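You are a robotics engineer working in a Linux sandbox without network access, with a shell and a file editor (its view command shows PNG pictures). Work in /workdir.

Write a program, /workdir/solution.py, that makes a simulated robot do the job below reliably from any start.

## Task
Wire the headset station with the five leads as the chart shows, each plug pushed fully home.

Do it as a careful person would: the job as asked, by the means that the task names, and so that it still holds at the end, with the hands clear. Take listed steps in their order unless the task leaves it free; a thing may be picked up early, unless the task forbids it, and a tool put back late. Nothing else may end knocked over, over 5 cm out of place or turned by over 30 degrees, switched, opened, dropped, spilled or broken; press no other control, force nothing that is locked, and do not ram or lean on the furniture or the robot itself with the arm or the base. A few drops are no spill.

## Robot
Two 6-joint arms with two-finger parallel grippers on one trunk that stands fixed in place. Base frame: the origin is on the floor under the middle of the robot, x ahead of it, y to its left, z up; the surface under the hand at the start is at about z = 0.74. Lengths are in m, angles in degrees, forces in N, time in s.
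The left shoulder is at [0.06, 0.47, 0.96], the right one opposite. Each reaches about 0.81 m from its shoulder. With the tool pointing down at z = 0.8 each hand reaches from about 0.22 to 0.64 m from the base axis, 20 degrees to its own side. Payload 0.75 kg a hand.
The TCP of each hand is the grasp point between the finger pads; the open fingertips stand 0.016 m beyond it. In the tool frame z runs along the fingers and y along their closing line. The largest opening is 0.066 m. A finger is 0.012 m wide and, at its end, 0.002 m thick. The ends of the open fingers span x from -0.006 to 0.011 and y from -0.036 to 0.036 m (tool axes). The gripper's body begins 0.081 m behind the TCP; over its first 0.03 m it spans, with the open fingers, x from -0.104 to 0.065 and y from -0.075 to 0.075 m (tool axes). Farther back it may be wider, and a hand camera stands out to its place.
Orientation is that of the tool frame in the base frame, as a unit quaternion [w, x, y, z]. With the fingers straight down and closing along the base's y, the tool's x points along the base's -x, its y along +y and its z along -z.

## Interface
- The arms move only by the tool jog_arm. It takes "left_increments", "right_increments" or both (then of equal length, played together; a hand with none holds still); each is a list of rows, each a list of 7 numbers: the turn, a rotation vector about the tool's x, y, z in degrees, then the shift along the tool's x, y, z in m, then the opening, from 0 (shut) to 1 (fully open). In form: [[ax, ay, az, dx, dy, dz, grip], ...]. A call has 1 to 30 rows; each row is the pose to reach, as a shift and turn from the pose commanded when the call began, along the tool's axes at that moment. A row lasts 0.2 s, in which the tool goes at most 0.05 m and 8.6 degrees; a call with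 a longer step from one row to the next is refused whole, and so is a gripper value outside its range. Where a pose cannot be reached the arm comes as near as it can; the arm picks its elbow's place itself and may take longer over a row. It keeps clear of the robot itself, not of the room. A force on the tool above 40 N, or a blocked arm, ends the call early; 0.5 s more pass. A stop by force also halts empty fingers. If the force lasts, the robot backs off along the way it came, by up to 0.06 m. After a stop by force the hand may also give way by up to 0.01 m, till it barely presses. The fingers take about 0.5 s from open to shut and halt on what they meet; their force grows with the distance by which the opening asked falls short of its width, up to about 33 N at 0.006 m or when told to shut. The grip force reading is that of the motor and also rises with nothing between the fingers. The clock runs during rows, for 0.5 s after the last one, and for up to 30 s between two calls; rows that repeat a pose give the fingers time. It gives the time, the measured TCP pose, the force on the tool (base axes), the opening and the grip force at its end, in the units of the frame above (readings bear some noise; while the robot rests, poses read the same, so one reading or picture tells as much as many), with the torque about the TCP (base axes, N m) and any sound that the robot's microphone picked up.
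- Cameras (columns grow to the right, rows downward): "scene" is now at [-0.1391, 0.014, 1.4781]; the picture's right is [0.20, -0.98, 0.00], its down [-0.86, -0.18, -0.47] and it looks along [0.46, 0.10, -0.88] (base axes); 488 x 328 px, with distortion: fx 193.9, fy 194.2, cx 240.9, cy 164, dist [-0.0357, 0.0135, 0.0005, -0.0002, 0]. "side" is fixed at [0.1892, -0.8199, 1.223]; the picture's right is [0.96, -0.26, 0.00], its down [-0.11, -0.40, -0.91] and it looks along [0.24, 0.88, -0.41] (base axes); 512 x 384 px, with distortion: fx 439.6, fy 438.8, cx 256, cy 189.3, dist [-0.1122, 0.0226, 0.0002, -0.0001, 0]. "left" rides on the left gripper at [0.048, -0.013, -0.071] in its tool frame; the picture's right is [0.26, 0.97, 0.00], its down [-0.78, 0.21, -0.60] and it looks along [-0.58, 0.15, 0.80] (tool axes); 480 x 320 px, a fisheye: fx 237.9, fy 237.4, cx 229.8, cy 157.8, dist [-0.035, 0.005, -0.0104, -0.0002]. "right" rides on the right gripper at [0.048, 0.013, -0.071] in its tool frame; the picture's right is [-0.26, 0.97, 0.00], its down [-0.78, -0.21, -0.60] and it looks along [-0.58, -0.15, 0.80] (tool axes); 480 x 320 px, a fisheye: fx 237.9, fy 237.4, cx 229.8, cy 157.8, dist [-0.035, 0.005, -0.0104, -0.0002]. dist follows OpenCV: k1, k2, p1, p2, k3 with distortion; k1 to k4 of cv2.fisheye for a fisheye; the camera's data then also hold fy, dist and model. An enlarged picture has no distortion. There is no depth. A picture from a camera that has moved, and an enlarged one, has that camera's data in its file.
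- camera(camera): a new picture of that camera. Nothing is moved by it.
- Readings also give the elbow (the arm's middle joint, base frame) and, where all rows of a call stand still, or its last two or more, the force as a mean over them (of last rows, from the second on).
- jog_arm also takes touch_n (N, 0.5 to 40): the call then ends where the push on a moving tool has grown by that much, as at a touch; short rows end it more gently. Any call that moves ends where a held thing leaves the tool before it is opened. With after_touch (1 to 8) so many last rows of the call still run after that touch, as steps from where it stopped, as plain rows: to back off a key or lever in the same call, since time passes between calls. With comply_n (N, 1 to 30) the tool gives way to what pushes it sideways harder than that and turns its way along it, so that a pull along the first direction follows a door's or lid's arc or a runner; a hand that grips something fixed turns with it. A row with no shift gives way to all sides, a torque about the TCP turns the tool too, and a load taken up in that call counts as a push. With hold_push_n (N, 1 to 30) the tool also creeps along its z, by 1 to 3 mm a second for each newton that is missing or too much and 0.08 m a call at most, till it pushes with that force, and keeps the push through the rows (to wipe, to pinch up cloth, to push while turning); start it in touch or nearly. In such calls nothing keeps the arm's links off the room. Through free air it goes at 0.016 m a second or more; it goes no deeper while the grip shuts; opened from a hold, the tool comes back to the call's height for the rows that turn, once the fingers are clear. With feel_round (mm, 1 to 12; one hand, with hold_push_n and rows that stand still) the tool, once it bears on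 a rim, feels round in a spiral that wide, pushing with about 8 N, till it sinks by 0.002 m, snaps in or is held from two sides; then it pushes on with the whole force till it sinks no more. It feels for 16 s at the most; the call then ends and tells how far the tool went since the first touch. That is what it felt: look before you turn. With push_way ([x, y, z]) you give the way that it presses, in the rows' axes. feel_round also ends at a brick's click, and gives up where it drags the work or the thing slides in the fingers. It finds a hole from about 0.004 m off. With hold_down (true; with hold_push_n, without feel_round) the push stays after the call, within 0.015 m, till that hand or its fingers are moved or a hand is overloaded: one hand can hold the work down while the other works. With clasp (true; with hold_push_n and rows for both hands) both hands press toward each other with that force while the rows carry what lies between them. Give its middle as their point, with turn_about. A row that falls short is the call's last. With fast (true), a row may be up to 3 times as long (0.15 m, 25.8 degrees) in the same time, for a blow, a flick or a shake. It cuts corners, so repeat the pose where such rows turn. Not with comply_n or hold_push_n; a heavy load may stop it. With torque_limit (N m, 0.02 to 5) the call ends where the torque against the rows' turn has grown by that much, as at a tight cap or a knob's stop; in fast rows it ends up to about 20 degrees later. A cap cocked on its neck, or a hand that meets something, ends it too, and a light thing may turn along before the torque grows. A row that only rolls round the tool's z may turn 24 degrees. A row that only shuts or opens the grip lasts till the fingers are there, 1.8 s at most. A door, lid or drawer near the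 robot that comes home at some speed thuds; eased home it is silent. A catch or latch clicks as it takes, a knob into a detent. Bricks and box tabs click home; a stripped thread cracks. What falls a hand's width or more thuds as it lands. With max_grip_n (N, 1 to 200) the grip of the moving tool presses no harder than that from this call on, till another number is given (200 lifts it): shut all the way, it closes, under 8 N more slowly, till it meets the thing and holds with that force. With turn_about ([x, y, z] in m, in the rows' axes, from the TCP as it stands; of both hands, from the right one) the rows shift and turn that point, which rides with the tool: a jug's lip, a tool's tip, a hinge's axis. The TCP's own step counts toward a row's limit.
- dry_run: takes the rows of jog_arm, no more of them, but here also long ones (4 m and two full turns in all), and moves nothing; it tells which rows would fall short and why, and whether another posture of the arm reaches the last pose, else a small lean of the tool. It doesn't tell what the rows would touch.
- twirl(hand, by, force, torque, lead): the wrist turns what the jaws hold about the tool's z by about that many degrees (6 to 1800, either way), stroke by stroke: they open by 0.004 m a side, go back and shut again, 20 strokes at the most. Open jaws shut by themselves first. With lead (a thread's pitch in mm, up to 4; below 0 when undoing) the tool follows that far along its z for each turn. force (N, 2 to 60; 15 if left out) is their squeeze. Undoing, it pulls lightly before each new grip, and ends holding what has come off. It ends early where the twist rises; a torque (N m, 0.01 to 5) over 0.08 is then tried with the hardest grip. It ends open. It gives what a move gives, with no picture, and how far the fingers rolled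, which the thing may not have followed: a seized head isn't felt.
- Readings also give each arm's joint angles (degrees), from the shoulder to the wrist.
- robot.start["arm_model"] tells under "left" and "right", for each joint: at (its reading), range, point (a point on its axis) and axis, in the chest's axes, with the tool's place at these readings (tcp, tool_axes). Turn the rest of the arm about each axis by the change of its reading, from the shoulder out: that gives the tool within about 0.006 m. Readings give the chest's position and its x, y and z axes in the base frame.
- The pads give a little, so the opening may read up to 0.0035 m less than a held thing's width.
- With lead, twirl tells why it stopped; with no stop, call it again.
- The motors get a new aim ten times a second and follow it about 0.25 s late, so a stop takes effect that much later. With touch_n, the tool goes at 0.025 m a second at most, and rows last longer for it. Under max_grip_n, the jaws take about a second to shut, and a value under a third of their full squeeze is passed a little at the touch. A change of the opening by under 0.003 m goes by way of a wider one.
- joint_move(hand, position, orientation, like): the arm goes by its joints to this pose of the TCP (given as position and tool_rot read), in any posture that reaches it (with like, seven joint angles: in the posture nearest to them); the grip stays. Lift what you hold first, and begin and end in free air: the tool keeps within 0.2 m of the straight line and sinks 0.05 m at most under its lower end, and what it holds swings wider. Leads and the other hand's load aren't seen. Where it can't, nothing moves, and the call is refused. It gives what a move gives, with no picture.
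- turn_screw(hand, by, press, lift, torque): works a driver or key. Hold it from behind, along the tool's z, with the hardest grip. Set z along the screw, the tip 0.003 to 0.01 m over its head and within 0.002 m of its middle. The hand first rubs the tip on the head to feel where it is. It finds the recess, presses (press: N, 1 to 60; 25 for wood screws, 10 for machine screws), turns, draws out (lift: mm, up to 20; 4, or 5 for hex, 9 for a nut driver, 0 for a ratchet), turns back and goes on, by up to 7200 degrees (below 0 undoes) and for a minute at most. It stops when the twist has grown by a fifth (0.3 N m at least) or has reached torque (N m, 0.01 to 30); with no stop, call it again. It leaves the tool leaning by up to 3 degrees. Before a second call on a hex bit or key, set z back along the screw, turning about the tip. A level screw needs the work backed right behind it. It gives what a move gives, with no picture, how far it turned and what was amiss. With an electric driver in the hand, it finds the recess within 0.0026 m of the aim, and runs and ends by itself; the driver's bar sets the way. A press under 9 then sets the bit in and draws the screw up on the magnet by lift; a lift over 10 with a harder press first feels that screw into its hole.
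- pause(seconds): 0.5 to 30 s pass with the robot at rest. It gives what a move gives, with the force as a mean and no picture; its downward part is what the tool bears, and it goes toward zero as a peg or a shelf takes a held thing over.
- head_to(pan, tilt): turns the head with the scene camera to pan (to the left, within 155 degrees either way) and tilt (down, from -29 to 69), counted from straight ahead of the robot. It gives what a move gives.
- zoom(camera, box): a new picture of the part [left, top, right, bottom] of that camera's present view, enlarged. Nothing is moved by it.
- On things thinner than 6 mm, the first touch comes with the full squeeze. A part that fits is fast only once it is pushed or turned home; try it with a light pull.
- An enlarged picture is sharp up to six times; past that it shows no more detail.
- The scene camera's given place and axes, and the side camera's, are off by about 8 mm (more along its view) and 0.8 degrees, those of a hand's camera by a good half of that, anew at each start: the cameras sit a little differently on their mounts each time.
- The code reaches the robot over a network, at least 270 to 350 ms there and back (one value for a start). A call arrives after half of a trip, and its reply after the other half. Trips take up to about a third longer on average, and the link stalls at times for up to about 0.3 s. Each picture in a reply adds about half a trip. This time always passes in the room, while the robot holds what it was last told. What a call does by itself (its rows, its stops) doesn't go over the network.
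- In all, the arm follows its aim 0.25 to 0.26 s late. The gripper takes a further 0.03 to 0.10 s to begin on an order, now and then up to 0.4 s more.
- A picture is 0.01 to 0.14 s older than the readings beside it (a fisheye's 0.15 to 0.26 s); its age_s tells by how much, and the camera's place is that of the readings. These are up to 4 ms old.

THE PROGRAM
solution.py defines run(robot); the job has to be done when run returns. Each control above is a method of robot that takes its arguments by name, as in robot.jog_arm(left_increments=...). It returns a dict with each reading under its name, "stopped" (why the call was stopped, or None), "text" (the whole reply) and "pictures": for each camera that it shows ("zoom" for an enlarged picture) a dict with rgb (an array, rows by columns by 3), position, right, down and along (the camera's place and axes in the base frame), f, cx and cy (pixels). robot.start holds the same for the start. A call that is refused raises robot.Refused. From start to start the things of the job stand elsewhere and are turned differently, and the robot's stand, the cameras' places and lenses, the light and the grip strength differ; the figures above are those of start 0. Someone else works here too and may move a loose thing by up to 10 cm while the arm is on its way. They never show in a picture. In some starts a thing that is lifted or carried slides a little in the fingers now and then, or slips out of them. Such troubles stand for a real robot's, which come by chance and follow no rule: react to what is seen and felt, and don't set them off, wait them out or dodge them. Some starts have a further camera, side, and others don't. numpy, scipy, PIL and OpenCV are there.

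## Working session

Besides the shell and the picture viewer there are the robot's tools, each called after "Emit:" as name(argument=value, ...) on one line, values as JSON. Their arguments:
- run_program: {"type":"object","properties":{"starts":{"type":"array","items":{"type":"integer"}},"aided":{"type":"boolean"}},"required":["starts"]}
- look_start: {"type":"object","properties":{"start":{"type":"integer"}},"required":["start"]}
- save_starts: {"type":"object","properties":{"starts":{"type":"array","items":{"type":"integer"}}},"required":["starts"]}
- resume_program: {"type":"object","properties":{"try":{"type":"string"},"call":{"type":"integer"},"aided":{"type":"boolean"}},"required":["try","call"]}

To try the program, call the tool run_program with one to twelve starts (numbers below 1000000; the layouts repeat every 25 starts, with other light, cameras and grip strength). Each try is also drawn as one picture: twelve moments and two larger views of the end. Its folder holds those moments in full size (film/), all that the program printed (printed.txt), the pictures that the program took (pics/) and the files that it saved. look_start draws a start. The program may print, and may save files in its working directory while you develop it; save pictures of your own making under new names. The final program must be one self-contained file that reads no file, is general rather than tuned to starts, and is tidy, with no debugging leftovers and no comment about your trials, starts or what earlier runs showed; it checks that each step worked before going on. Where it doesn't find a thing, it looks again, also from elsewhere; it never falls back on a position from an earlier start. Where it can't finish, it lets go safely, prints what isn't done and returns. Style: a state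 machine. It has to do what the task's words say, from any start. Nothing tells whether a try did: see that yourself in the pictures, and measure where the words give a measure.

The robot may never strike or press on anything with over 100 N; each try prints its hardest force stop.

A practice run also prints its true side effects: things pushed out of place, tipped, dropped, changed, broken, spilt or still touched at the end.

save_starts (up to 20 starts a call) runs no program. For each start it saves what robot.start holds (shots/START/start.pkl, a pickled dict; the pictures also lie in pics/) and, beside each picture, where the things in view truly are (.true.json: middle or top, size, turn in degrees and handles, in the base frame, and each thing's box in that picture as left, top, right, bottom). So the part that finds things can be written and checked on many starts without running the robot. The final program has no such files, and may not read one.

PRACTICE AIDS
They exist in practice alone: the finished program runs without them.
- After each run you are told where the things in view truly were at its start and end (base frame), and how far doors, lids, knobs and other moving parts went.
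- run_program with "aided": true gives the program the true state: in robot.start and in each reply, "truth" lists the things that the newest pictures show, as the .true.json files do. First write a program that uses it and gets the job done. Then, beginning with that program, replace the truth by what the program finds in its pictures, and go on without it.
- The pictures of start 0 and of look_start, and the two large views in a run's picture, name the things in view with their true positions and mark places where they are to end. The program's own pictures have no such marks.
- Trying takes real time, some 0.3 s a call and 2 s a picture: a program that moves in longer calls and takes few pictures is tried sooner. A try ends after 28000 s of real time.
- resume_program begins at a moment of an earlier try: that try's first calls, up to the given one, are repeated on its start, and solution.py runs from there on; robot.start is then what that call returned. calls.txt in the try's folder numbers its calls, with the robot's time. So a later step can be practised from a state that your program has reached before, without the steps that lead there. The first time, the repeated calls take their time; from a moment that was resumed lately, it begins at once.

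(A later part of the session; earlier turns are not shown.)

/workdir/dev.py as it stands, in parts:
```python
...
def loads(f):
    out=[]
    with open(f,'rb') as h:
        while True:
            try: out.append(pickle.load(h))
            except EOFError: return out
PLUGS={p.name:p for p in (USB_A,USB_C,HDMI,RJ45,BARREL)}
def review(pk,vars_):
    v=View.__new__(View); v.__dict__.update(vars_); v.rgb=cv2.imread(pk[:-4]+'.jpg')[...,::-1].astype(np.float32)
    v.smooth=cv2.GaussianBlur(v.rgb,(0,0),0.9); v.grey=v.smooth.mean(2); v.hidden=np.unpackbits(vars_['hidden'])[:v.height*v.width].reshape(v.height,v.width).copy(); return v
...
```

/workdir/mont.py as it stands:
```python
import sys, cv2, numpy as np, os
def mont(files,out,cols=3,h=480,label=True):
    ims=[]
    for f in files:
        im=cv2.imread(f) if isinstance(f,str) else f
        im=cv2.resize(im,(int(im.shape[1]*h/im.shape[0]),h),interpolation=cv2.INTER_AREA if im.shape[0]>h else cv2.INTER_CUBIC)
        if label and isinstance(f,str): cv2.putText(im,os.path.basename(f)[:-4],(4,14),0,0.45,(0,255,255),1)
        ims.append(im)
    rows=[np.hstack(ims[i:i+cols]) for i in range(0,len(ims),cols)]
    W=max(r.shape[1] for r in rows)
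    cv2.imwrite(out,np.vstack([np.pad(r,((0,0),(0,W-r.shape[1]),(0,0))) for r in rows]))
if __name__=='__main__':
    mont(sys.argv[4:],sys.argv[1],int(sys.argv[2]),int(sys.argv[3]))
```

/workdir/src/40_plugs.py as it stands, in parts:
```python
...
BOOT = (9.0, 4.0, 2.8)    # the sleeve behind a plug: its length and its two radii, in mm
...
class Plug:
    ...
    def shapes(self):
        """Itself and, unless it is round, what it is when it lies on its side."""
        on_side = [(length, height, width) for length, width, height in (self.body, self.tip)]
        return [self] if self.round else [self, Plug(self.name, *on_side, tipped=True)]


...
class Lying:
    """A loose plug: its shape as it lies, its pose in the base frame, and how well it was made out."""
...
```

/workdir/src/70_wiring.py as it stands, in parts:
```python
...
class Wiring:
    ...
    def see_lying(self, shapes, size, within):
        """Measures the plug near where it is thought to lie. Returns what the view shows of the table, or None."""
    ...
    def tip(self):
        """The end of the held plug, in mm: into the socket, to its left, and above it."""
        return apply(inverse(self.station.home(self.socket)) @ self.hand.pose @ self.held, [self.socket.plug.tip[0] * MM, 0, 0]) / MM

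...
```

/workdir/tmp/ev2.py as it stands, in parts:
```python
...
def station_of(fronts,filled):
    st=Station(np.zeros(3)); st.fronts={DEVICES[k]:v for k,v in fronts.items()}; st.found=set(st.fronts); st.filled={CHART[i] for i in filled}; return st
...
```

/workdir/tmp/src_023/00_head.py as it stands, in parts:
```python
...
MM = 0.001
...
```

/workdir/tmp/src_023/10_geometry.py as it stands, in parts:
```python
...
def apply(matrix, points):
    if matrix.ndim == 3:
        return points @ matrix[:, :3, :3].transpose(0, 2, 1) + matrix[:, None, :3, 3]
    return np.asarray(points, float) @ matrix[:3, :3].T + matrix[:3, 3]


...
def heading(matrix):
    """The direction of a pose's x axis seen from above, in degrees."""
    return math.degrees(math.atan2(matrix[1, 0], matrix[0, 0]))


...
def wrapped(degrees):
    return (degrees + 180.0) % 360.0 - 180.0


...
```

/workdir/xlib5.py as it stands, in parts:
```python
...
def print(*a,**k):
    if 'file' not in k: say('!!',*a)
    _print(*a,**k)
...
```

```bash
cd /workdir && cat src/50_arm.py src/55_cameras.py src/60_plan.py src/90_run.py; cut -c1-150 src/25_glyphs.py
```

```text
# ---------------------------------------------------------------------------------------------
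# Moving an arm whose joints are soft and stick
# ---------------------------------------------------------------------------------------------

ROW_SHIFT, ROW_TURN = 0.048, 8.3
LAG_DOUBT = np.array([0.07, 0.3, 0.16, 0.08, 0.12, 0.1])      # degrees
STIFFNESS = np.array([165, 250, 400, 42, 170, 10])            # N m per radian
BEYOND = np.array([20, 0.3, 15, 20, 3.5, 4.5])                # how far past its planned range a joint is commanded


def usual_lag(side, joints):
    """By how many degrees each joint trails its command: while its angle falls, and while it rises."""
    reach = np.linalg.norm((apply(forward(side, joints), [0, 0, -HAND_LENGTH]) - shoulder(side))[:2])
    return np.array([[-0.15, -5.2 * reach, -0.7, -0.18, -0.42, -0.28],
                     [0.15, 0.55 - 1.75 * reach, 0.15, 0.18, 0.15, 0.28]])


class Arm:
    """One arm. It learns how its joints trail their commands, and commands them ahead by that much."""

    def __init__(self, robot, side):
        self.robot, self.side = robot, side
        self.slant = np.eye(3)                # how the tool is truly turned against its reading
        self.extra_lag = np.zeros((2, 6))
        self.lag_doubt = np.diag(np.tile(LAG_DOUBT, 2) ** 2)
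        self.heard = []                       # the snaps and pops of latches, in their order
        self.read(robot.start)
        self.lose_command()
        self.opening = min(self.width, FULL_OPENING)

    @property
    def pose(self):
        return pose(self.reading[:3, 3], self.slant @ self.reading[:3, :3])

    def read(self, reply):
        joints = np.delete(np.array(reply[self.side + "_joint angles"], float), 2)
        slope = jacobian(self.side, joints)[:3]
        gain = slope.T @ np.linalg.inv(slope @ slope.T + np.eye(3) * (0.1 * MM / 0.05) ** 2)
        self.joints = joints + gain @ (reply[self.side + "_position"] - forward(self.side, joints)[:3, 3])
        self.reading = forward(self.side, self.joints)
        self.width = reply[self.side + "_width"]
        for told in reply["text"].splitlines():
            self.heard += re.findall("snap|pop", told) if "heard" in told else []

    def lose_command(self):
        """After a stop the arm stays where it is, on a command that is known only roughly."""
        self.command, self.adrift = forward(self.side, self.joints + self.lag(self.joints, 0)), True

    def swing_to(self, goal):
        """Goes by the joints through free air. After it the command is known exactly."""
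        x, y, z, w = Rotation.from_matrix(goal[:3, :3]).as_quat().tolist()
        reply = self.robot.joint_move(hand=self.side, position=goal[:3, 3].tolist(), orientation=[w, x, y, z],
                                      like=np.insert(backward(self.side, goal), 2, 0).tolist())
        self.read(reply)
        self.command, self.adrift = goal, False
        if reply["stopped"]:
            self.lose_command()

    def settle(self):
        """In free air, makes a command that was lost known again."""
        if self.adrift:
            with contextlib.suppress(self.robot.Refused):
                self.swing_to(up(3) @ self.command)

    def play(self, poses):
        """Commands these poses as they are, one a row. False if the arm was stopped or fell short."""
        rows = [row for last, goal in zip([self.command] + poses, poses) for row in line(last, goal, ROW_SHIFT, ROW_TURN)]
        for first in range(0, len(rows), 30):
            part = rows[first:first + 30]
            steps = [step_of(inverse(self.command) @ goal) for goal in part]
            grip = float(self.opening / FULL_OPENING)
            increments = [[*np.degrees(step[3:]).tolist(), *step[:3].tolist(), grip] for step in steps]
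            reply = self.robot.jog_arm(**{self.side + "_increments": increments})
            self.read(reply)
            self.command = part[-1]
            if reply["stopped"] or "out of reach" in reply["text"]:
                self.lose_command()
                return False
        return True

    def lag(self, joints, ways):
        """The lag of joints that fall (-1), rest (0) or rise (1)."""
        falling, rising = usual_lag(self.side, joints) + self.extra_lag
        return (falling + rising + ways * (rising - falling)) / 2

    def follow(self, path, free=True, bend=0.0):
        """Takes the tool itself through these poses. Free: it is to touch nothing. Bend: added to the joints' aims."""
        joints = [backward(self.side, pose(goal[:3, 3], self.slant.T @ goal[:3, :3])) for goal in path]
        joints = np.unwrap([self.joints] + joints, period=360, axis=0)
        steps = np.diff(joints, axis=0)
        ways = np.sign(steps) * (np.abs(steps) * len(path) > 0.03)
        aims = [there + self.lag(there, way) for there, way in zip(joints, [ways[0], *ways])]
        aims += [aims[-1]] * 2 + [joints[-1] + self.lag(joints[-1], 0)]
        done = self.play([forward(self.side, np.clip(angles + bend, LOWEST - BEYOND, HIGHEST + BEYOND)) for angles in aims])
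        travel = min(np.abs(steps[:, :3]).sum(axis=0).max() / 20, 1.0)
        self.lag_doubt += np.diag(np.tile(LAG_DOUBT, 2) * (0.12 + 0.5 * travel)) ** 2
        if done and free and not self.adrift:
            self.learn(joints[-1] - self.joints, ways[-1] * (ways[-1] * steps[-5:].sum(axis=0) > 0.06))
        return done

    def learn(self, short, ways):
        seen = np.hstack([np.diag(ways < 0), np.diag(ways > 0)]).astype(float)
        blur = np.linalg.pinv(jacobian(self.side, self.joints)) * spread(0.25, 0.05)
        noise = blur @ blur.T + np.diag(np.where(ways == 0, 2.0, 0.03) ** 2)
        gain = self.lag_doubt @ seen.T @ np.linalg.inv(seen @ self.lag_doubt @ seen.T + noise)
        self.extra_lag += np.clip((gain @ short).reshape(2, 6), -2.5 * LAG_DOUBT, 2.5 * LAG_DOUBT)
        self.extra_lag = np.clip(self.extra_lag, -4 * LAG_DOUBT, 4 * LAG_DOUBT)
        self.lag_doubt -= gain @ seen @ self.lag_doubt

    def move(self, goal, shift=0.02, free=True):
        return self.follow(line(self.pose, goal, shift), free)

    def press(self, goal, frame, newtons):
        """Takes the tool toward the goal, with the joints bent so that it pushes along a frame's x axis alone."""
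        force = newtons * frame[:3, 0]
        load = np.concatenate([force, np.cross((frame - self.pose)[:3, 3], force)])
        torques = np.degrees(jacobian(self.side, self.joints)).T @ load
        return self.follow(line(self.pose, goal, 0.002), False, np.degrees(torques / STIFFNESS))

    def travel(self, goal, height, shift=0.035):
        """Goes up to a height, across, and down to the goal. True if it came near."""
        def raised(tool):
            return pose([0, 0, max(height - tool[2, 3], 0)]) @ tool

        for _ in range(3):
            if self.adrift:
                self.move(raised(self.pose))
                self.settle()
            top, over = raised(self.pose), raised(goal)
            path = line(self.pose, top) + [top] if distance(self.pose, top) > 4 * MM else []
            path += sweep(self.side, top, over, shift)
            path += [over] + line(over, goal, 0.015) if distance(over, goal) > 4 * MM else []
            self.follow(path)
            if distance(self.pose, goal) < 12 * MM:
                return True
        return False

    def grip(self, opening, rows=3):
        self.opening = min(max(opening, 0.0), FULL_OPENING)
        return self.play([self.command] * rows)


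# ---------------------------------------------------------------------------------------------
# The cameras: on each hand, and on the head
# ---------------------------------------------------------------------------------------------

def enlarge(robot, camera, point, size):
    """A view round a point of a camera's own frame, so many pixels of its whole picture wide."""
    lens = robot.start["pictures"][camera]
    off_axis = math.atan2(math.hypot(*point[:2]), point[2])
    height, width = lens["rgb"].shape[:2]
    if camera in SIDE:
        radius, shape = off_axis * np.polyval([*lens["dist"][::-1], 1], off_axis ** 2), np.array([1, 1])
    else:
        radius = math.tan(off_axis) * np.polyval([*lens["dist"][1::-1], 1], math.tan(off_axis) ** 2)
        shape = np.array([1, height / width])
    half = shape * size / 2
    middle = np.clip([lens["cx"], lens["cy"]] + lens["f"] * radius * unit(point[:2]), half, [width, height] - half)
    return View(robot.zoom(camera=camera, box=[*(middle - half).tolist(), *(middle + half).tolist()])["pictures"]["zoom"])


class Hand(Arm):
    """An arm with its camera."""

    def __init__(self, robot, side):
        super().__init__(robot, side)
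        self.mount = inverse(self.pose) @ View(robot.start["pictures"][side]).pose
        self.slant_doubt, self.slant_joints = np.full(3, math.radians(4) ** 2), self.joints

    def look(self, point, size):
        """A view round a point of the base frame, with the fingers marked as hiding it."""
        view = enlarge(self.robot, self.side, apply(inverse(self.pose @ self.mount), point), size)
        view.pose = self.pose @ self.mount
        view.hidden = view.covered([apply(inverse(self.mount), part) for part in fingers(self.width)], view.f / 80)
        return view

    def set_square(self, fit, front):
        """Corrects the slant by a fit of a front, which is known to be turned like this one. Returns the fit's pose."""
        error = Rotation.from_matrix((front @ inverse(self.pose @ self.mount @ fit.pose))[:3, :3]).as_rotvec()
        self.slant_doubt += (0.04 * np.radians(np.abs(self.joints - self.slant_joints).max())) ** 2
        gain = self.slant_doubt / (self.slant_doubt + fit.sigma[3:] ** 2 + math.radians(0.5) ** 2)
        self.slant = Rotation.from_rotvec(gain * error).as_matrix() @ self.slant
        self.slant_doubt, self.slant_joints = self.slant_doubt * (1 - gain), self.joints
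        return self.pose @ self.mount @ fit.pose


class Head:
    """The scene camera, turned to the table."""

    def __init__(self, robot, pan, tilt):
        self.robot = robot
        robot.head_to(pan=pan, tilt=tilt)
        self.wide = enlarge(robot, "scene", [0, 0, 1], 300)
        self.pose = self.wide.pose

    def look(self, point, breadth):
        """A view round a point of the base frame that spans about that breadth there."""
        seen = apply(inverse(self.pose), point)
        view = enlarge(self.robot, "scene", seen, self.robot.start["pictures"]["scene"]["f"] * breadth / seen[2])
        view.pose = self.pose
        return view

    def align(self, believed, measured):
        """Turns the camera's pose so that what seemed to lie at one point lies at the other."""
        eye = self.pose[:3, 3]
        swing = Rotation.from_rotvec(np.cross(unit(believed - eye), unit(measured - eye)))
        self.pose = pose(eye, swing.as_matrix() @ self.pose[:3, :3])


# ---------------------------------------------------------------------------------------------
# Planning: which lead comes next, which hand takes a plug, how it holds it, and where it brings it
# ---------------------------------------------------------------------------------------------

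TILTS = range(-24, 46, 3)
BACKS = {0.36: 0.35, 0.55: 0.0, 0.75: 0.2, 1.27: 0.7, 1.65: 1.2}      # each with its cost
HAND_BODY = np.vstack([box(np.linspace(-104, 65, 7), np.linspace(-75, 75, 7), (-81, -111)), box((35, 62), (-25, 25), [-68])]) * MM
LEAD_SPAN = 0.27          # a plug is put down no farther than this from its seated other end


@dataclass(frozen=True)
class Hold:
    side: str
    tilt: float           # degrees by which the fingers lean toward the plug's tip
    back: float           # where they cross the plug, in lengths of its body from the front; over 1: on its lead

    @functools.cache
    def tool(self, plug):
        """The tool in the plug's frame, the fingertips just clear of what the plug lies on."""
        tilt = math.radians(self.tilt)
        height = 5 * abs(math.sin(tilt)) + 0.5 - plug.body[2] / 2
        fingertips = np.array([-self.back * plug.body[0] - height * math.tan(tilt), 0, height]) * MM
        return aim(fingertips, 0, self.tilt) @ up(-16)

    @property
    def cost(self):
        return ((self.tilt - 21) / 45) ** 2 + BACKS[self.back]


HOLDS = [Hold(side, tilt, back) for side in SIDE for tilt in TILTS for back in BACKS]


@dataclass
class Plan:
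    cost: float
    hold: Hold
    spot: np.ndarray      # where the plug is put down on the way; None if it goes to its socket


@functools.cache
def hand_points(opening):
    """Points on the surface of a hand that is open by so many mm, in the tool frame."""
    shares = np.linspace(0, 1, 9)[:, None, None]
    finger = (FINGER[:4] * (1 - shares) + FINGER[4:] * shares).reshape(-1, 3)
    return np.vstack([*fingers(opening * MM, (finger, KNUCKLE)), HAND_BODY])


def finger_gaps(table, lying, back):
    """For the right and the left finger: how far from the plug's axis it best goes down, and how much it meets."""
    half = lying.shape.body[1] / 2 if back < 1 else BOOT[1]
    gaps, along = np.array([1.8, 3, 5]), -back * lying.shape.body[0] + np.arange(-8, 7, 1.5)
    result = []
    for side in (-1, 1):
        swept = np.array([box(along, side * (half + np.linspace(0.8, gap + 3, 8)), [0]) for gap in gaps]) * MM
        met = table.clutter(apply(lying.pose, swept), lying) * (gaps + 2) / 6 + 0.02 * (5 - gaps)
        result.append((half + gaps[met.argmin()], met.min()))
    return result


class Planner:
    def __init__(self, station):
        self.station = station
        self.tables = []          # the latest views of the whole table
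        self.failed = []          # grasps that have failed: how the plug lay, and the hold
        self.refused = []         # pushes that have failed: the socket and the hold

    def pose_cost(self, side, tool, opening, apart_from=None):
        """How awkward a tool pose is, for the arm and for what stands near; infinite if it won't do."""
        cost = float(strain(side, tool))
        if cost == math.inf:
            return cost
        room = min(self.station.clearance(apply(tool, hand_points(opening)), apart_from), apply(tool, HAND_BODY)[:, 2].min() - TABLE)
        return cost + max(1 - room / (8 * MM), 0) ** 2 if room > 1 * MM else math.inf

    def viewpoint(self, target, sides=tuple(SIDE)):
        """The easiest hand and tool pose for a look at a front from above and before it."""
        options = [(side, aim(target + [-back, 0, 0.065], 0, tilt), abs(tilt - 24) / 60 + 8 * (back - 0.03))
                   for side in sides for tilt in range(12, 41, 4) for back in (0.03, 0.05)]
        return min(options, key=lambda option: option[2] + self.pose_cost(*option[:2], 66))[:2]

    def covering(self, colour, places):
        """From 0 to 1 for each place: how surely it will lie under or inside a lead's loop once that is seated."""
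        ends = np.array([self.station.home(socket)[:2, 3] for socket in CHART if socket.colour == colour])
        before, beside = np.moveaxis(np.abs(places[..., :2] - ends.mean(axis=0)), -1, 0)
        half = abs(ends[0, 1] - ends[1, 1]) / 2
        margin = np.interp(before, (0.06, 0.1), (0.05, 0.035))
        return np.clip((0.235 - 0.3 * half - before) / 0.04, 0, 1) * np.clip((half + margin - beside) / 0.03, 0, 1)

    def lead_order(self, colours, loose):
        """The order in which the fewest loose plugs have to make way for loops; outer ones do so more easily."""
        ys = [lying.middle[1] for lying in loose.values()]
        burden = Counter()
        for (socket, lying), colour in itertools.product(loose.items(), colours):
            between = sum(other.colour != socket.colour and y > lying.middle[1] for other, y in zip(loose, ys))
            outer = between in (0, sum(other.colour != socket.colour for other in loose))
            burden[colour, socket.colour] += self.covering(colour, lying.middle) * (1 if outer else 2.5)
        return min(itertools.permutations(colours), key=lambda order: sum(burden[pair] for pair in itertools.combinations(order, 2)))

    def seatings(self, socket):
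        """The holds with which a plug can be pushed into a socket, and their costs."""
        plug, home = socket.plug, self.station.home(socket)
        refused = [hold for other, hold in self.refused if other == socket]
        costs = {hold: self.pose_cost(hold.side, home @ ahead(1) @ hold.tool(plug), plug.body[1] + 10, socket)
                 + strain(hold.side, home @ ahead(5) @ hold.tool(plug)) / 4
                 + sum(0.6 for other in refused if other.side == hold.side and abs(hold.tilt - other.tilt) < 7)
                 for hold in HOLDS if hold.tilt > 0 and hold.back < 1}
        return {hold: cost for hold, cost in costs.items() if cost < math.inf}

    def picks(self, lying, tables):
        """The holds with which a lying plug can be taken, and their costs."""
        crowding = {back: max(sum(met for _, met in finger_gaps(table, lying, back)) for table in tables) for back in BACKS}
        failed = [hold for other, hold in self.failed if other.apart(lying) < 20 * MM]
        costs = {hold: self.pose_cost(hold.side, lying.pose @ hold.tool(lying.shape), lying.shape.body[1] + 10)
                 + hold.cost + 3 * crowding[hold.back]
                 + sum(0.9 * (hold.back == other.back) + 0.5 * (abs(hold.tilt - other.tilt) < 10) for other in failed)
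                 for hold in HOLDS}
        return {hold: cost for hold, cost in costs.items() if cost < math.inf}

    def tugging(self, socket, lying):
        """A stretch of a lead by which its loose plug can be drawn into the open, and the hold for it; or None."""
        def cost(stretch):
            place = stretch.middle
            if partner(socket) in self.station.filled:
                astray = -min(np.linalg.norm(place - self.station.home(partner(socket))[:3, 3]), 0.2)
            else:
                astray = 0 if lying is None else stretch.apart(lying)
            tried = sum(other.apart(stretch) < 20 * MM for other, _ in self.failed)
            return 20 * astray + 30 * abs(self.station.gap(place) - 0.09) + 0.5 * tried - 2 * stretch.score

        stretches = [stretch for table in self.tables for stretch in table.stretches(socket.colour)
                     if stretch.middle[0] > 0.36 and self.station.gap(stretch.middle) > 0.06]
        for stretch in sorted(stretches, key=cost)[:4]:
            picks = {hold: cost for hold, cost in self.picks(stretch, self.tables).items() if hold.back == 0.55}
            if picks:
                return stretch, min(picks, key=picks.get)
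        return None

    def spots(self, socket, lying):
        """Poses in which a plug might be put down, each turned as its lead would pull it, and their costs."""
        station, home = self.station, self.station.home(partner(socket))
        seated = partner(socket) in station.filled
        places = box(np.arange(0.33, station.lane() - 0.01, 0.015), np.arange(-0.52, 0.53, 0.015), [TABLE + socket.plug.body[2] / 2 * MM])
        if seated:
            places = places[np.linalg.norm(places - home[:3, 3], axis=1) < LEAD_SPAN]
        x, y, _ = (places - apply(home if seated else levelled(lying.pose), [-0.13, 0, 0])).T
        spots = pose(places, turn("z", 0.6 * np.degrees(np.arctan2(y, np.maximum(x, 0.05)))))
        room = apply(spots, box(np.arange(-62, 18, 3), np.arange(-21, 22, 3), [0]) * MM)
        clutter = np.max([table.clutter(room, lying) for table in self.tables], axis=0)
        unseen = 1 - np.any([table.shows(room) for table in self.tables], axis=0).mean(axis=1)
        return spots, 5 * clutter + 2 * unseen + np.linalg.norm(places - lying.pose[:3, 3], axis=1)

    def onward(self, socket, spots, seatings):
        """What it will cost to bring a plug from each spot to its socket, should it turn a little when let go."""
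        options = [(hold, cost + hold.cost) for hold, cost in seatings.items() if hold.back == 0.55]
        costs = [np.min([np.full(len(spots), 6.0)] + [
            cost + strain(hold.side, spots @ pose([0.01, 0, 0], turn("z", yaw)) @ hold.tool(socket.plug))
            for hold, cost in options], axis=0) for yaw in (-20, 20)]
        return np.mean(costs, axis=0) + np.linalg.norm((spots - self.station.home(socket))[:, :3, 3], axis=1)

    def relay(self, shape, picks, spots, costs):
        """The best plan that puts a plug down on one of these spots, or None. One on its side is rolled over."""
        roll = min(math.degrees(math.atan2(*shape.body[1:])) + 10, 48)
        releases = [up(7) @ spots @ pose(rotation=turn("x", way * roll)) for way in (-1, 1)] if shape.tipped else [spots]
        plans = []
        for hold, release in itertools.product(sorted(picks, key=picks.get)[:60], releases):
            totals = picks[hold] + costs + strain(hold.side, release @ hold.tool(shape))
            plans += [Plan(totals[index], hold, release[index]) for index in np.argsort(totals)[:3]]
        for plan in sorted(plans, key=lambda plan: plan.cost):
            if plan.cost + self.pose_cost(plan.hold.side, plan.spot @ plan.hold.tool(shape), shape.body[1] + 10) < math.inf:
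                return plan
        return None

    def plans(self, socket, lying, picks, make_way):
        """The best direct plan of each hand and the best by way of a spot; only the last if the plug is to make way."""
        spots, costs = self.spots(socket, lying)
        plans = []
        if make_way:
            costs = costs + 4 * np.max([self.covering(colour, spots[:, :3, 3] - 0.016 * spots[:, :3, 0]) for colour in make_way], axis=0)
        else:
            seatings = self.seatings(socket)
            costs = costs + self.onward(socket, spots, seatings)
            for side in SIDE if not lying.shape.tipped else ():
                direct = [Plan(cost + picks[hold], hold, None) for hold, cost in seatings.items() if hold in picks and hold.side == side]
                plans.append(min(direct, key=lambda plan: plan.cost, default=None))
        return [plan for plan in plans + [self.relay(lying.shape, picks, spots, costs)] if plan is not None]
def run(robot):
    Wiring(robot).run()
# The capitals of the socket labels: their advance and outlines, in hundredths of their height.
GLYPHS = {
    "A": (105, "101,0 80,0 72,26 33,26 25,0 4,0 40,100 65,100 | 52,85 38,41 67,41"),
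    "B": (105, "91,9 79,3 68,0 10,0 10,100 64,100 78,96 87,90 92,81 91,67 85,58 74,53 88,48 97,38 98,22 | 71,67 71,77 65,83 31,84 31,60 61,60 66,62 | 
    "C": (105, "68,0 45,-1 31,4 19,12 9,29 6,50 9,72 19,88 34,98 56,101 78,98 92,88 100,74 81,69 78,75 70,82 63,84 52,85 38,80 30,68 27,55 28,39 33,27
    "D": (105, "85,87 95,72 99,51 96,33 88,16 76,6 60,1 10,0 10,100 58,99 73,95 | 62,81 49,84 31,84 31,16 58,17 66,21 73,31 77,43 77,62 71,73"),
    "E": (97, "10,0 10,100 88,100 88,84 31,84 31,59 84,59 84,43 31,43 31,16 91,16 91,0"),
    "I": (40, "10,0 10,100 31,100 31,0"),
    "L": (89, "84,0 10,0 10,100 31,100 31,16 84,16"),
    "N": (105, "95,0 71,0 27,77 28,0 10,0 10,100 34,100 78,22 77,100 95,100"),
    "O": (113, "107,50 103,29 93,13 77,2 56,-1 35,2 19,12 9,29 6,50 9,72 19,88 35,98 56,101 78,98 94,88 104,72 | 81,71 71,81 60,85 44,83 35,76 29,65 2
    "P": (97, "82,92 90,82 92,72 91,59 85,48 77,40 66,36 31,35 31,0 10,0 10,100 63,99 74,97 | 68,78 64,82 57,84 31,84 31,51 55,51 65,55 71,64"),
    "S": (97, "83,8 67,1 39,-1 21,4 9,14 4,26 24,29 31,19 46,14 62,16 68,19 71,24 70,32 64,38 27,48 14,58 10,66 9,77 11,85 19,94 32,100 53,101 71,98 8
    "T": (89, "87,100 87,84 55,84 55,0 34,0 34,84 2,84 2,100"),
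    "U": (105, "23,6 13,17 9,29 9,100 30,100 30,31 33,25 38,18 52,15 66,19 72,25 74,32 75,100 96,100 96,34 89,15 78,4 61,-1 37,0"),
    "V": (97, "59,0 38,0 1,100 23,100 49,17 74,100 96,100"),
}
```

```bash
cd /workdir && cat tmp/t1.py; cat tmp/ev2.py; cat tmp/ev1.py; cat xlib5.py; ls runs/025_start11/v | sed -n 1,400p | grep -E "^09[0-9]" 
```

```text
import sys; sys.path.insert(0,'/workdir'); sys.path.insert(0,'/workdir/tmp')
from dev import *
from ev2 import station_of
ims=[]
for fn in sys.argv[2:]:
    for name,v,a,t in loads(fn+'.pkl'):
        if name=='table':
            view=review(fn+'.pkl',v); st=station_of(*a[:2]); T=Tabletop(view,st,a[2])
            tint=T.tint(sys.argv[1])
            im=cv2.applyColorMap(np.clip(tint*85,0,255).astype(np.uint8),cv2.COLORMAP_INFERNO)
            im=cv2.resize(im,None,fx=2,fy=2,interpolation=cv2.INTER_NEAREST)
            shape={'black':HDMI,'white':USB_C,'blue':USB_A,'red':BARREL,'yellow':RJ45}[sys.argv[1]]
            for l in T.plugs(sys.argv[1],shape)[:6]:
                P=inverse(view.pose)@l.pose; 
                for s in plug_solids(shape)[:1]:
                    p=view.project(apply(P,s))*2; cv2.polylines(im,[cv2.convexHull(p.astype(np.int32))],True,(0,255,0),1)
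                u,w=view.project(P[:3,3])*2; cv2.putText(im,'%.2f'%l.score,(int(u),int(w)),0,0.45,(255,255,255),1)
            ims.append(cv2.resize(im,(800,int(800*im.shape[0]/im.shape[1]))))
            break
h=max(i.shape[0] for i in ims); ims=[np.pad(i,((0,h-i.shape[0]),(0,0),(0,0))) for i in ims]
if len(ims)%2: ims.append(0*ims[0])
cv2.imwrite('/workdir/tmp/m1.png',np.vstack([np.hstack(ims[i:i+2]) for i in range(0,len(ims),2)]))
# evaluate the plug finder on recorded head/search views
import sys; sys.path.insert(0,'/workdir')
from dev import *
from types import SimpleNamespace as NS
def station_of(fronts,filled):
    st=Station(np.zeros(3)); st.fronts={DEVICES[k]:v for k,v in fronts.items()}; st.found=set(st.fronts); st.filled={CHART[i] for i in filled}; return st
def groups(pat):
    G=[]; last=None
    for f,v,a,t in records(pat,'table'):
        kind=f.split('_')[-1][:-4]
        if kind not in('survey','search'): last=None; continue
        n=int(f.split('/')[-1][:3]); key=(f.split('/')[-3],kind)
        if last!=(key,n-1) or kind=='survey' and len(G[-1])==2: G.append([])
        G[-1].append((f,v,a,t)); last=(key,n)
    return G
def run(pats,colours,show=True):
    res=[]; seen=set()
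    for pat in pats:
      for g in groups(pat):
        st=station_of(*g[0][2][:2]); T={(t['name'],tuple(t['centre'])):t for r in g for t in (r[3] or []) if 'plug' in t['name'] and t['centre'][2]<0.762}
        tabs=None
        for c in colours:
            tr=[np.array(t['centre']) for t in T.values() if t['name'].startswith(c)]
            ends=[s for s in CHART if s.colour==c and s not in st.filled]
            key=(g[0][0].split('/')[-3],g[0][0][-10:],c,tuple(np.round(np.concatenate(tr+[[0]])*200)),len([s for s in st.filled if s.colour in('white','red')]) if c=='black' else 0)
            if not ends or key in seen: continue
            seen.add(key); tabs=tabs or [Tabletop(review(f,v),st,a[2]) for f,v,a,t in g]
            W=Wiring.__new__(Wiring); W.station=st; W.setbacks=Counter(); W.mirages=[]; W.planner=NS(tables=tabs)
            L=list(W.loose_plugs(c).values()); d=[min([np.linalg.norm((l.middle-t)[:2]) for t in tr]+[1])/MM for l in L]
            ok=len(L)==len(ends) and max(d)<26
            if ok and c=='white':
                TT=[t for t in T.values() if t['name'].startswith(c)]
                ok=all((min(TT,key=lambda t:np.linalg.norm((l.middle-t['centre'])[:2]))['size'][0]>0.016)==(l.shape.name=='USB-A') for l in L)
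            res.append((ok,min([l.score for l in L]+[1])))
            if show and (not ok or res[-1][1]<0.6): print('OK ' if ok else 'BAD',g[0][0][14:-4],c,' '.join('%s(%.0f %.0f %.0f %.2f d%.0f)'%('*'*l.shape.tipped,*l.middle[:2]/MM,heading(l.pose),l.score,x) for l,x in zip(L,d)),'true',[tuple(int(x) for x in t[:2]*1000) for t in tr])
    print(len(res),'bad',sum(not r[0] for r in res),'low',sum(r[1]<0.6 for r in res if r[0]))
if __name__=='__main__': run(sys.argv[1].split(','),sys.argv[2].split(','))
import sys; sys.path.insert(0,'/workdir')
from dev import *
COL={'USB-A':None,'USB-C':'white','HDMI':'black','RJ45':'yellow','barrel':'red'}
S=Station(np.array([0.9,0,0.768])); seen=set(); ims=[]
for f,v,args,truth in records('016*','lying'):
    if f in seen: continue
    seen.add(f)
    key=f.split('_start')[1].replace('/v/','/')[:-4].split('_')[0]
    if sys.argv[1:] and key not in sys.argv[1:]: continue
    snap=sorted(glob.glob(f.split('/v/')[0]+'/s/[0-9]*.pkl'),key=lambda p:int(os.path.basename(p)[:-4]))[5]
    d=load(snap)
    def find(x,key):
        return [v for k,v in x[2] if k==key][0]
    st=find(d['W'],'station')[2]; fr=find(st,'fronts'); S.fronts={DEVICES[k[1]]:v for k,v in fr[2]}
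    view=review(f,v); plug=PLUGS[args[0]]; thought=Lying(plug,args[1],1)
    T=[t for t in truth if 'plug' in t['name']]
    if not T: continue
    t=min(T,key=lambda t:np.linalg.norm(thought.middle-t['centre'])); col=t['name'].split()[0]; col=COL[plug.name] or (col if col in('white','blue') else 'white')
    t=min([k for k in T if k['name'].startswith(col)] or T,key=lambda t:np.linalg.norm(thought.middle-t['centre']))
    t0=time.time(); tab=Tabletop(view,S,0.2)
    shapes=plug.shapes() if col!='white' else USB_A.shapes()+USB_C.shapes()
    gs=[g for sh in shapes for g in [l for l in tab.plugs(col,sh) if np.linalg.norm((l.middle-t['centre'])[:2])<0.03][:3]]
    res=[(gs[0],tab.measure(col,gs,lambda l:l.score))] if gs else []
    if not res: print(f[-42:],'none'); continue
    g,b=max(res,key=lambda r:r[1].score)
    m=apply(b.pose,[(b.shape.tip[0]-9-b.shape.body[0])/2*MM,0,0]); t=min(T,key=lambda t:np.linalg.norm(m-t['centre']))
    print(f.split('runs/016_start')[1][:-4].replace('/v/',' ')[:16],b.shape.name+'*'*b.shape.tipped,'%.2f'%b.score,np.round((m-t['centre'])/MM),'%.0f'%wrapped(heading(b.pose)-t['yaw']-90),'tilt',t['tilt'],'|',' '.join('%s%s:%.2f>%.2f'%(m.shape.name[-1],'*'*m.shape.tipped,a.score,m.score) for a,m in res if m is not b),'%.1fs'%(time.time()-t0))
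    ims.append(show_lying(view,b,key+' %.2f'%b.score,half=130))
if sys.argv[1:]: mont(ims,'/workdir/tmp/m.png',4,400)


# ======================= dev logging =======================
import pickle, os, time, sys
np.set_printoptions(precision=1,suppress=True,linewidth=200)
def six(T): return step_of(T)/spread(1,1)
def say(*a):
    with open('out.txt','a') as f: print(*a,file=f)
_print=print
def print(*a,**k):
    if 'file' not in k: say('!!',*a)
    _print(*a,**k)
G={}
class Spy:
    def __init__(s,robot): s.r=robot; s.start=robot.start; s.Refused=robot.Refused; s.n=0; s.calls=0; s.truth=robot.start.get('truth'); s.last=robot.start; s.tag=''; s.fn=None
    def __getattr__(s,name):
        f=getattr(s.r,name)
        def call(**kw):
            r=f(**kw); s.calls+=1
            if name=='zoom':
                s.n+=1; os.makedirs('v',exist_ok=True); s.truth=r.get('truth'); s.fn=f'v/{s.n:03d}_{kw["camera"][0]}_{s.tag}'; s.pic=r['pictures']['zoom']
                cv2.imwrite(s.fn+'.jpg',s.pic['rgb'][:,:,::-1],[1,96]); G['over']=None
            elif 'left_position' in r: s.last=r
            ex=[l for l in r['text'].split('\n') if 'heard' in l or 'reach' in l or 'stop' in l and not l.startswith('stops so')]
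            if ex or r.get('stopped'): say('   >>',s.calls,name,r.get('stopped'),ex)
            return r
        return call
def overlay(view,P,col):
    R=G['R']
    if G.get('over') is None: G['over']=np.clip(view.rgb*1.4,0,255).astype(np.uint8)[...,::-1].copy()
    for u,w in view.project(P):
        if abs(u)<5000 and abs(w)<5000: cv2.circle(G['over'],(int(u*16),int(w*16)),8,col,-1,cv2.LINE_AA,4)
    cv2.imwrite(R.fn+'_o.jpg',G['over'],[1,92])
def keep(name,view,*args):
    v={k:x for k,x in vars(view).items() if k not in('rgb','smooth','grey','hidden')}; v['hidden']=np.packbits(view.hidden>0)
    with open(G['R'].fn+'.pkl','ab') as f: pickle.dump((name,v,[getattr(a,'name',getattr(a,'label',a)) for a in args],G['R'].truth),f)
def wrap(name,after):
    f=globals()[name]
    def g(*a,**k):
        r=f(*a,**k)
        try: after(r,*a,**k)
        except Exception as e: say('logfail',name,repr(e))
        return r
    globals()[name]=g
def _face(r,view,device,port,starts,expected,sigma):
    keep('face',view,device,port,expected,sigma); at=pose([0,port.y*MM,0])
    say('     face',G['R'].n,device.name,port.label,'%.2f'%r.share,r.count,'d',six(inverse(expected@at)@r.pose@at),'sg',r.sigma/spread(1,1),'at',six(view.pose@r.pose@at)); overlay(view,apply(r.pose,face_edges(device).points[::2]),(0,255,0))
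wrap('fit_round_port',_face)
def _best(r,fits): G['best']=r
wrap('best_fit',_best)
def _pl(r,*a): G['best']=r
wrap('fit_plug',_pl)
def near_truth(plug,P):
    T=[t for t in (G['R'].truth or []) if 'plug' in t['name']]
    if not T: return ''
    m=apply(P,[(plug.tip[0]-BOOT[0]-plug.body[0])/2*MM,0,0]); t=min(T,key=lambda t:np.linalg.norm(m-t['centre']))
    return f"true {t['name']} d{(m-t['centre'])/MM} yaw {wrapped(heading(P)-t['yaw']-90):.0f} tilt {t['tilt']}"
def _see_lying(f):
    def g(W,shapes,size,within):
        G['meas']=[]; thought=W.lying; t=f(W,shapes,size,within); R=G['R']; view=G['table'].view
        keep('lying2',view,W.socket.colour,[(x.name,x.tipped) for x in shapes],(thought.shape.name,thought.shape.tipped,thought.pose),within)
        l=W.lying
        say('     lying',R.n,'OK' if t else 'NO',l.shape.name+'*'*l.shape.tipped,'%.2f'%l.score,six(l.pose),near_truth(l.shape,l.pose),'|',' '.join('%s%s:%.2f>%.2f'%(m.shape.name,'*'*m.shape.tipped,a.score,m.score) for a,m in G['meas']))
        for m in ([l] if t else [m for _,m in G['meas']]):
            P=inverse(view.pose)@m.pose; overlay(view,apply(P,plug_edges(view,m.shape,P).points),(255,0,255) if t else (0,0,255))
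        return t
    return g
Wiring.see_lying=_see_lying(Wiring.see_lying)
_measure=Tabletop.measure
def measure(s,colour,guesses,rank):
    r=_measure(s,colour,guesses,rank); G['meas'].append((max(guesses,key=lambda g:g.score),r)); return r
Tabletop.measure=measure
_tinit=Tabletop.__init__
def tinit(s,view,station,nearest):
    _tinit(s,view,station,nearest); G['table']=s; s.fn=G['R'].fn
    keep('table',view,{d.name:f for d,f in station.fronts.items()},[CHART.index(k) for k in station.filled],nearest)
Tabletop.__init__=tinit
_loose=Wiring.loose_plugs
def loose_plugs(W,colour):
    r=_loose(W,colour); say('     loose',colour,' '.join('%s%s(%.0f %.0f %.0f %.2f)'%(l.shape.name,'*'*l.shape.tipped,*l.middle[:2]/MM,heading(l.pose),l.score) for l in r.values())); return r
Wiring.loose_plugs=loose_plugs
_order=Planner.lead_order
def lead_order(s,colours,loose):
    r=_order(s,colours,loose); say('     order',r); return r
Planner.lead_order=lead_order
_tip=Wiring.tip
def tip(W):
    r=_tip(W)
    if G['R'].tag=='push' and G.get('lasttip')!=G['R'].calls: say('       tip',G['R'].calls,r,'F',np.array(G['R'].last[W.hand.side+'_wrist_force'])); G['lasttip']=G['R'].calls
    return r
Wiring.tip=tip
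def _held(r,view,plug,tool,held):
    f=G['best']; keep('held',view,plug,tool,held); say('     held',G['R'].n,plug.name,'%.2f'%f.share,f.count,'d',six(inverse(tool@held)@f.pose),'sg',f.sigma/spread(1,1),'OK' if r is not None else 'NO'); overlay(view,apply(f.pose,plug_edges(view,plug,f.pose).points),(255,0,255))
wrap('fit_held',_held)
def _gap(r,view,plug,home):
    f=G['best']; keep('gap',view,plug,home); say('     gap',G['R'].n,plug.name,'%.2f'%f.share,f.count,six(inverse(home)@f.pose),r); overlay(view,apply(f.pose,plug_edges(view,plug,f.pose).points),(255,0,255))
wrap('seated_gap',_gap)
wrap('fit_mount',lambda r,view,told,width: say('     mount',None if r is None else (r-told)[:3,3]/MM))
wrap('finger_gaps',lambda r,t,*a: say('     gaps',np.round(r,2).tolist()) if G['R'].tag=='grasp' else None)
_follow=Arm.follow
def follow(s,path,free=True,bend=0.0):
    d=_follow(s,path,free,bend)
    if G['R'].tag in G.get('verbose',('grasp','put_down','take_out','tug')): say('       move',G['R'].calls,s.side[0],'err',(s.pose-path[-1])[:3,3]/MM,six(inverse(path[-1])@s.pose)[3:],'F',np.array(G['R'].last[s.side+'_wrist_force']),'w %.1f'%(s.width/MM))
    return d
Arm.follow=follow
def snapshot(W,name):
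    def strip(o): return {k:v for k,v in vars(o).items() if k not in('robot','hands','head','tables','wide')}
    def enc(x):
        if isinstance(x,Socket): return ('#S',CHART.index(x))
        if isinstance(x,Device): return ('#D',x.name)
        if isinstance(x,Plug): return ('#P',x.name,x.tipped)
        if isinstance(x,Planner): return ('#O','Planner',enc(dict(failed=x.failed,refused=x.refused,tables=[])))
        if isinstance(x,(Station,Plan,Hold,Lying)): return ('#O',type(x).__name__,enc(vars(x)))
        if isinstance(x,dict): return ('#d',type(x).__name__,[(enc(k),enc(v)) for k,v in x.items()])
        if isinstance(x,(list,tuple,set)): return ('#l',type(x).__name__,[enc(v) for v in x])
        return x
    os.makedirs('s',exist_ok=True)
    pickle.dump(dict(W=enc(strip(W)),H={h:enc(strip(a)) for h,a in W.hands.items()},head=None if W.head is None else W.head.pose,calls=W.robot.calls,n=W.robot.n,state=name),open(f's/{W.robot.calls}.pkl','wb'))
def dec(x):
    if not(isinstance(x,tuple) and x and isinstance(x[0],str) and x[0][:1]=='#'): return x
    if x[0]=='#S': return CHART[x[1]]
    if x[0]=='#D': return DEVICES[x[1]]
    if x[0]=='#P': return {p.name:p for p in(USB_A,USB_C,HDMI,RJ45,BARREL)}[x[1]].shapes()[x[2]]
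    if x[0]=='#O': o=object.__new__(globals()[x[1]]); o.__dict__.update(dec(x[2])); return o
    if x[0]=='#d': return {'dict':dict,'Counter':Counter}[x[1]]({dec(k):dec(v) for k,v in x[2]})
    return {'list':list,'tuple':tuple,'set':set}[x[1]](dec(v) for v in x[2])
def restore(R,f,cls=None):
    d=pickle.load(open(f,'rb')); s0=pickle.load(open(os.path.dirname(f)+'/start.pkl','rb')); R.start=s0
    W=(cls or Wiring)(R); W.__dict__.update(dec(d['W']))
    for h in SIDE: W.hands[h].__dict__.update(dec(d['H'][h]))
    if W.planner: W.planner.station=W.station
    if d['head'] is not None: W.head=Head.__new__(Head); W.head.robot=R; W.head.pose=d['head']
    R.calls=d['calls']; R.n=d['n']; return W,getattr(W,d['state'])
def traced(W,state,stop=lambda W,name:False):
    R=W.robot; t0=time.time(); os.makedirs('s',exist_ok=True); pickle.dump(R.start,open('s/start.pkl','wb'))
    while state is not None:
        name=state.__name__; R.tag=name; snapshot(W,name)
        if stop(W,name): break
        info=''
        if name in('sight_socket','grasp'): info=f"{W.socket} {W.plan.hold} cost {W.plan.cost:.2f} spot {None if W.plan.spot is None else W.plan.spot[:2,3]/MM} lying {W.lying.pose[:3,3]/MM} {heading(W.lying.pose):.0f}{' TIPPED'*W.lying.shape.tipped}{' WAY '+W.make_way[0] if W.make_way else ''}"
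        say(f'[{R.calls} t{R.last["clock"]:.0f} r{time.time()-t0:.0f}]',name,info)
        try: state=state()
        except Exception:
            import traceback; say('!! CRASH',traceback.format_exc()); raise
    say('END',R.calls,R.last['clock'],time.time()-t0)
def begin(robot):
    R=G['R']=Spy(robot); return R
_play=Arm.play
def play(s,poses):
    d=_play(s,poses); r=G['R'].last
    with open('moves.pkl','ab') as f: pickle.dump(dict(call=G['R'].calls,tag=G['R'].tag,side=s.side,ok=d,cmd=backward(s.side,s.command),q=s.joints,F=r[s.side+'_wrist_force'],M=r[s.side+'_moment'],mean=r.get(s.side+'_mean force')),f)
    return d
Arm.play=play

_str=Tabletop.stretches
def stretches(s,colour):
    r=_str(s,colour); say('     stretches',len(r),' '.join('(%.0f %.0f %.0f %.2f)'%(*l.middle[:2]/MM,heading(l.pose),l.score) for l in r[:6]))
    if s is G['table']:
        for l in r: overlay(s.view,apply(inverse(s.view.pose)@l.pose,box(range(-20,1,2),[0],[0])*MM),(0,int(255*l.score),255))
    return r
Tabletop.stretches=stretches
_tg=Planner.tugging
def tugging(s,socket,lying):
    r=_tg(s,socket,lying); say('     tugging',None if r is None else (r[0].middle/MM,heading(r[0].pose),r[1])); return r
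Planner.tugging=tugging
090_s_survey.jpg
090_s_survey.pkl
091_l_sight_socket.jpg
091_l_sight_socket.pkl
091_l_sight_socket_o.jpg
092_l_sight_plug.jpg
092_l_sight_plug.pkl
093_s_survey.jpg
093_s_survey.pkl
094_s_survey.jpg
094_s_survey.pkl
095_r_sight_plug.jpg
095_r_sight_plug.pkl
095_r_sight_plug_o.jpg
096_r_grasp.jpg
096_r_grasp.pkl
096_r_grasp_o.jpg
097_s_survey.jpg
097_s_survey.pkl
098_s_survey.jpg
098_s_survey.pkl
099_l_sight_socket.jpg
099_l_sight_socket.pkl
099_l_sight_socket_o.jpg
```

```bash
cd /workdir && cat dev.py && cat > tmp/ev4.py <<'EOF'
# re-run see_lying on recorded hand views; compare with truth
import sys; sys.path.insert(0,'/workdir'); sys.path.insert(0,'/workdir/tmp')
from dev import *
from ev2 import station_of
from types import SimpleNamespace as NS
from multiprocessing import Pool
def shape_of(n,t): return PLUGS[n].shapes()[int(t)]
def one(f):
    recs=list(loads(f))
    tb=[r for r in recs if r[0]=='table']; ly=[r for r in recs if r[0]=='lying2']
    if not ly: return None
    _,v,a,truth=tb[0]; view=review(f,v); st=station_of(*a[:2]); _,_,(colour,shapes,thought,within),_=ly[0]
    W=Wiring.__new__(Wiring); W.station=st; W.socket=NS(colour=colour); W.lying=Lying(shape_of(*thought[:2]),thought[2],1.0)
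    W.hands={'left':NS(look=lambda *a:view)}; W.plan=NS(hold=NS(side='left'))
    t0=time.time(); tab=W.see_lying([shape_of(*s) for s in shapes],0,within); l=W.lying
    T=[t for t in truth or [] if 'plug' in t['name'] and t['name'].startswith(colour) and t['centre'][2]<0.762]
    m=apply(l.pose,[(l.shape.tip[0]-BOOT[0]-l.shape.body[0])/2*MM,0,0])
    if T:
        t=min(T,key=lambda t:np.linalg.norm(m-t['centre'])); d=(m-t['centre'])/MM; yaw=wrapped(heading(l.pose)-t['yaw']-90)
    else: d,yaw=np.full(3,999.),999
    return f,colour,tab is not None,l.shape.name+'*'*l.shape.tipped,l.score,d,yaw,time.time()-t0,l.pose
if __name__=='__main__':
    fs=[f for pat in sys.argv[1].split(',') for f in sorted(glob.glob('/workdir/runs/'+pat+'/v/*.pkl')) if 'sight_plug' in f or 'grasp' in f]
    if sys.argv[3:]: fs=[f for f in fs if any(k in f for k in sys.argv[3:])]
    with Pool(2) as p: R=[r for r in p.map(one,fs) if r]
    pickle.dump(R,open('/workdir/tmp/ev4_%s.pkl'%sys.argv[2],'wb'))
    for f,c,ok,n,s,d,yaw,dt,_ in R:
        if not ok or s<0.65 or np.linalg.norm(d[:2])>22 or min(abs(yaw),abs(abs(yaw)-180))>15 or sys.argv[3:]: print(f[14:-4],c,'OK' if ok else 'NO',n,'%.2f'%s,np.round(d),'%.0f'%yaw,'%.1fs'%dt)
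    print(len(R),'no',sum(not r[2] for r in R),'mean t %.1f'%np.mean([r[7] for r in R]))
EOF
export OMP_NUM_THREADS=1 OPENBLAS_NUM_THREADS=1; time python3 tmp/ev4.py '025*,023*' a
```

```text
import glob,pickle,time,sys,os
for _f in sorted(glob.glob('/workdir/src/*.py')): exec(compile(open(_f).read(),_f,'exec'))
from mont import mont
np.set_printoptions(precision=2,suppress=True,linewidth=200)
def load(f): return pickle.load(open(f,'rb'))
def six(T): return step_of(T)/spread(1,1)
def bgr(v,gain=1.4): return np.clip(v.rgb*gain,0,255).astype(np.uint8)[...,::-1].copy()
def draw(im,v,P,col=(0,255,0),k=1):
    for u,w in v.project(P):
        if abs(u)<5000 and abs(w)<5000: cv2.circle(im,(int(((u+.5)*k-.5)*16),int(((w+.5)*k-.5)*16)),8,col,-1,cv2.LINE_AA,4)
def loads(f):
    out=[]
    with open(f,'rb') as h:
        while True:
            try: out.append(pickle.load(h))
            except EOFError: return out
PLUGS={p.name:p for p in (USB_A,USB_C,HDMI,RJ45,BARREL)}
def review(pk,vars_):
    v=View.__new__(View); v.__dict__.update(vars_); v.rgb=cv2.imread(pk[:-4]+'.jpg')[...,::-1].astype(np.float32)
    v.smooth=cv2.GaussianBlur(v.rgb,(0,0),0.9); v.grey=v.smooth.mean(2); v.hidden=np.unpackbits(vars_['hidden'])[:v.height*v.width].reshape(v.height,v.width).copy(); return v
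def records(pat,kind):
    for f in sorted(glob.glob(f'/workdir/runs/{pat}/v/*.pkl')):
        for name,v,args,truth in loads(f):
            if name==kind: yield f,v,args,truth
def crop(im,view,P,half=90,k=2):
    u,w=view.project(P); u=int(np.clip(u,half,view.width-half)); w=int(np.clip(w,half,view.height-half))
    return im[(w-half)*k:(w+half)*k,(u-half)*k:(u+half)*k]
def show_lying(view,l,label='',gain=1.8,half=100):
    im=cv2.resize(bgr(view,gain),None,fx=2,fy=2,interpolation=cv2.INTER_CUBIC); P=inverse(view.pose)@l.pose
    draw(im,view,apply(P,plug_edges(view,l.shape,P).points),(255,0,255),2)
    im=crop(im,view,apply(inverse(view.pose),l.middle),half).copy(); cv2.putText(im,label,(4,14),0,0.5,(0,255,255),1); return im
025_start10/v/064_r_grasp black NO HDMI 1.00 [ 1.  4. -5.] -2 0.6s
025_start10/v/068_r_grasp black NO HDMI 1.00 [ 4.  4. -7.] -2 0.7s
025_start10/v/108_r_grasp blue NO USB-A 1.00 [ -1.   5. -11.] -3 0.5s
025_start11/v/052_l_grasp black OK HDMI 0.57 [6. 6. 0.] 2 0.9s
025_start11/v/064_r_grasp black OK HDMI 0.64 [-3.  5. -0.] -1 1.2s
025_start11/v/092_l_sight_plug white NO USB-C 1.00 [3. 1. 0.] 0 3.2s
025_start11/v/096_r_grasp white OK USB-A 0.64 [3. 0. 2.] -0 1.1s
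025_start13/v/116_r_grasp blue NO USB-A 1.00 [-4. 13. -4.] 2 0.5s
025_start15/v/024_l_sight_plug white OK USB-C 0.63 [-65.  71.  -5.] -116 3.6s
025_start15/v/025_l_grasp white NO USB-C 1.00 [-65.  69.  -3.] -116 0.4s
025_start15/v/028_l_sight_plug white NO USB-C 1.00 [ -8. -15.   0.] 1 2.8s
025_start4/v/024_l_sight_plug white NO USB-C 1.00 [-9. -4.  0.] 1 2.7s
025_start4/v/156_r_sight_plug black NO HDMI 1.00 [999. 999. 999.] 999 0.5s
025_start4/v/159_r_sight_plug black OK HDMI 0.53 [999. 999. 999.] 999 1.0s
025_start4/v/160_r_sight_plug black NO HDMI 1.00 [999. 999. 999.] 999 0.2s
025_start4/v/163_r_sight_plug black NO HDMI* 1.00 [999. 999. 999.] 999 0.4s
025_start4/v/170_r_sight_plug black NO HDMI* 1.00 [999. 999. 999.] 999 0.8s
025_start4/v/173_r_sight_plug black NO HDMI* 1.00 [999. 999. 999.] 999 0.4s
025_start4/v/187_r_sight_plug black NO HDMI* 1.00 [999. 999. 999.] 999 0.8s
023_start14/v/054_r_grasp black OK HDMI 0.63 [12.  0.  6.] -7 1.1s
023_start2/v/082_l_grasp black OK HDMI 0.63 [  4. -15.  -0.] -7 1.0s
023_start2/v/123_l_grasp black OK HDMI 0.64 [  6. -10.  -1.] -7 1.0s
023_start7/v/061_l_sight_plug black NO HDMI 1.00 [ 26. 143.   1.] 112 0.1s
023_start7/v/071_r_sight_plug black NO HDMI* 1.00 [-101.  -37.    5.] 90 2.8s
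023_start7/v/074_l_sight_plug black NO HDMI 1.00 [ 20. 149.   1.] 106 0.1s
023_start7/v/102_l_sight_plug black OK HDMI 0.64 [3. 6. 4.] 4 3.3s
023_start7/v/103_l_grasp black OK HDMI 0.56 [ 4. -5. -3.] 16 1.7s
023_start7/v/120_r_sight_plug black NO HDMI* 1.00 [-189.  -63.    5.] 10 1.2s
023_start7/v/130_l_sight_plug black NO HDMI* 1.00 [-149.  -78.    5.] -104 0.6s
023_start7/v/140_l_sight_plug black NO HDMI* 1.00 [-15.  32.   5.] 16 2.0s
425 no 20 mean t 0.7
real	2m31.264s
user	4m29.330s
sys	0m17.215s
```

```bash
cd /workdir && python3 mont.py tmp/m.png 4 400 runs/025_start11/v/092_l_sight_plug.jpg runs/025_start15/v/024_l_sight_plug.jpg runs/025_start15/v/028_l_sight_plug.jpg runs/025_start4/v/024_l_sight_plug.jpg runs/025_start10/v/064_r_grasp_o.jpg runs/025_start10/v/068_r_grasp_o.jpg runs/025_start10/v/108_r_grasp_o.jpg runs/025_start13/v/116_r_grasp_o.jpg
```

```text
(no output)
```

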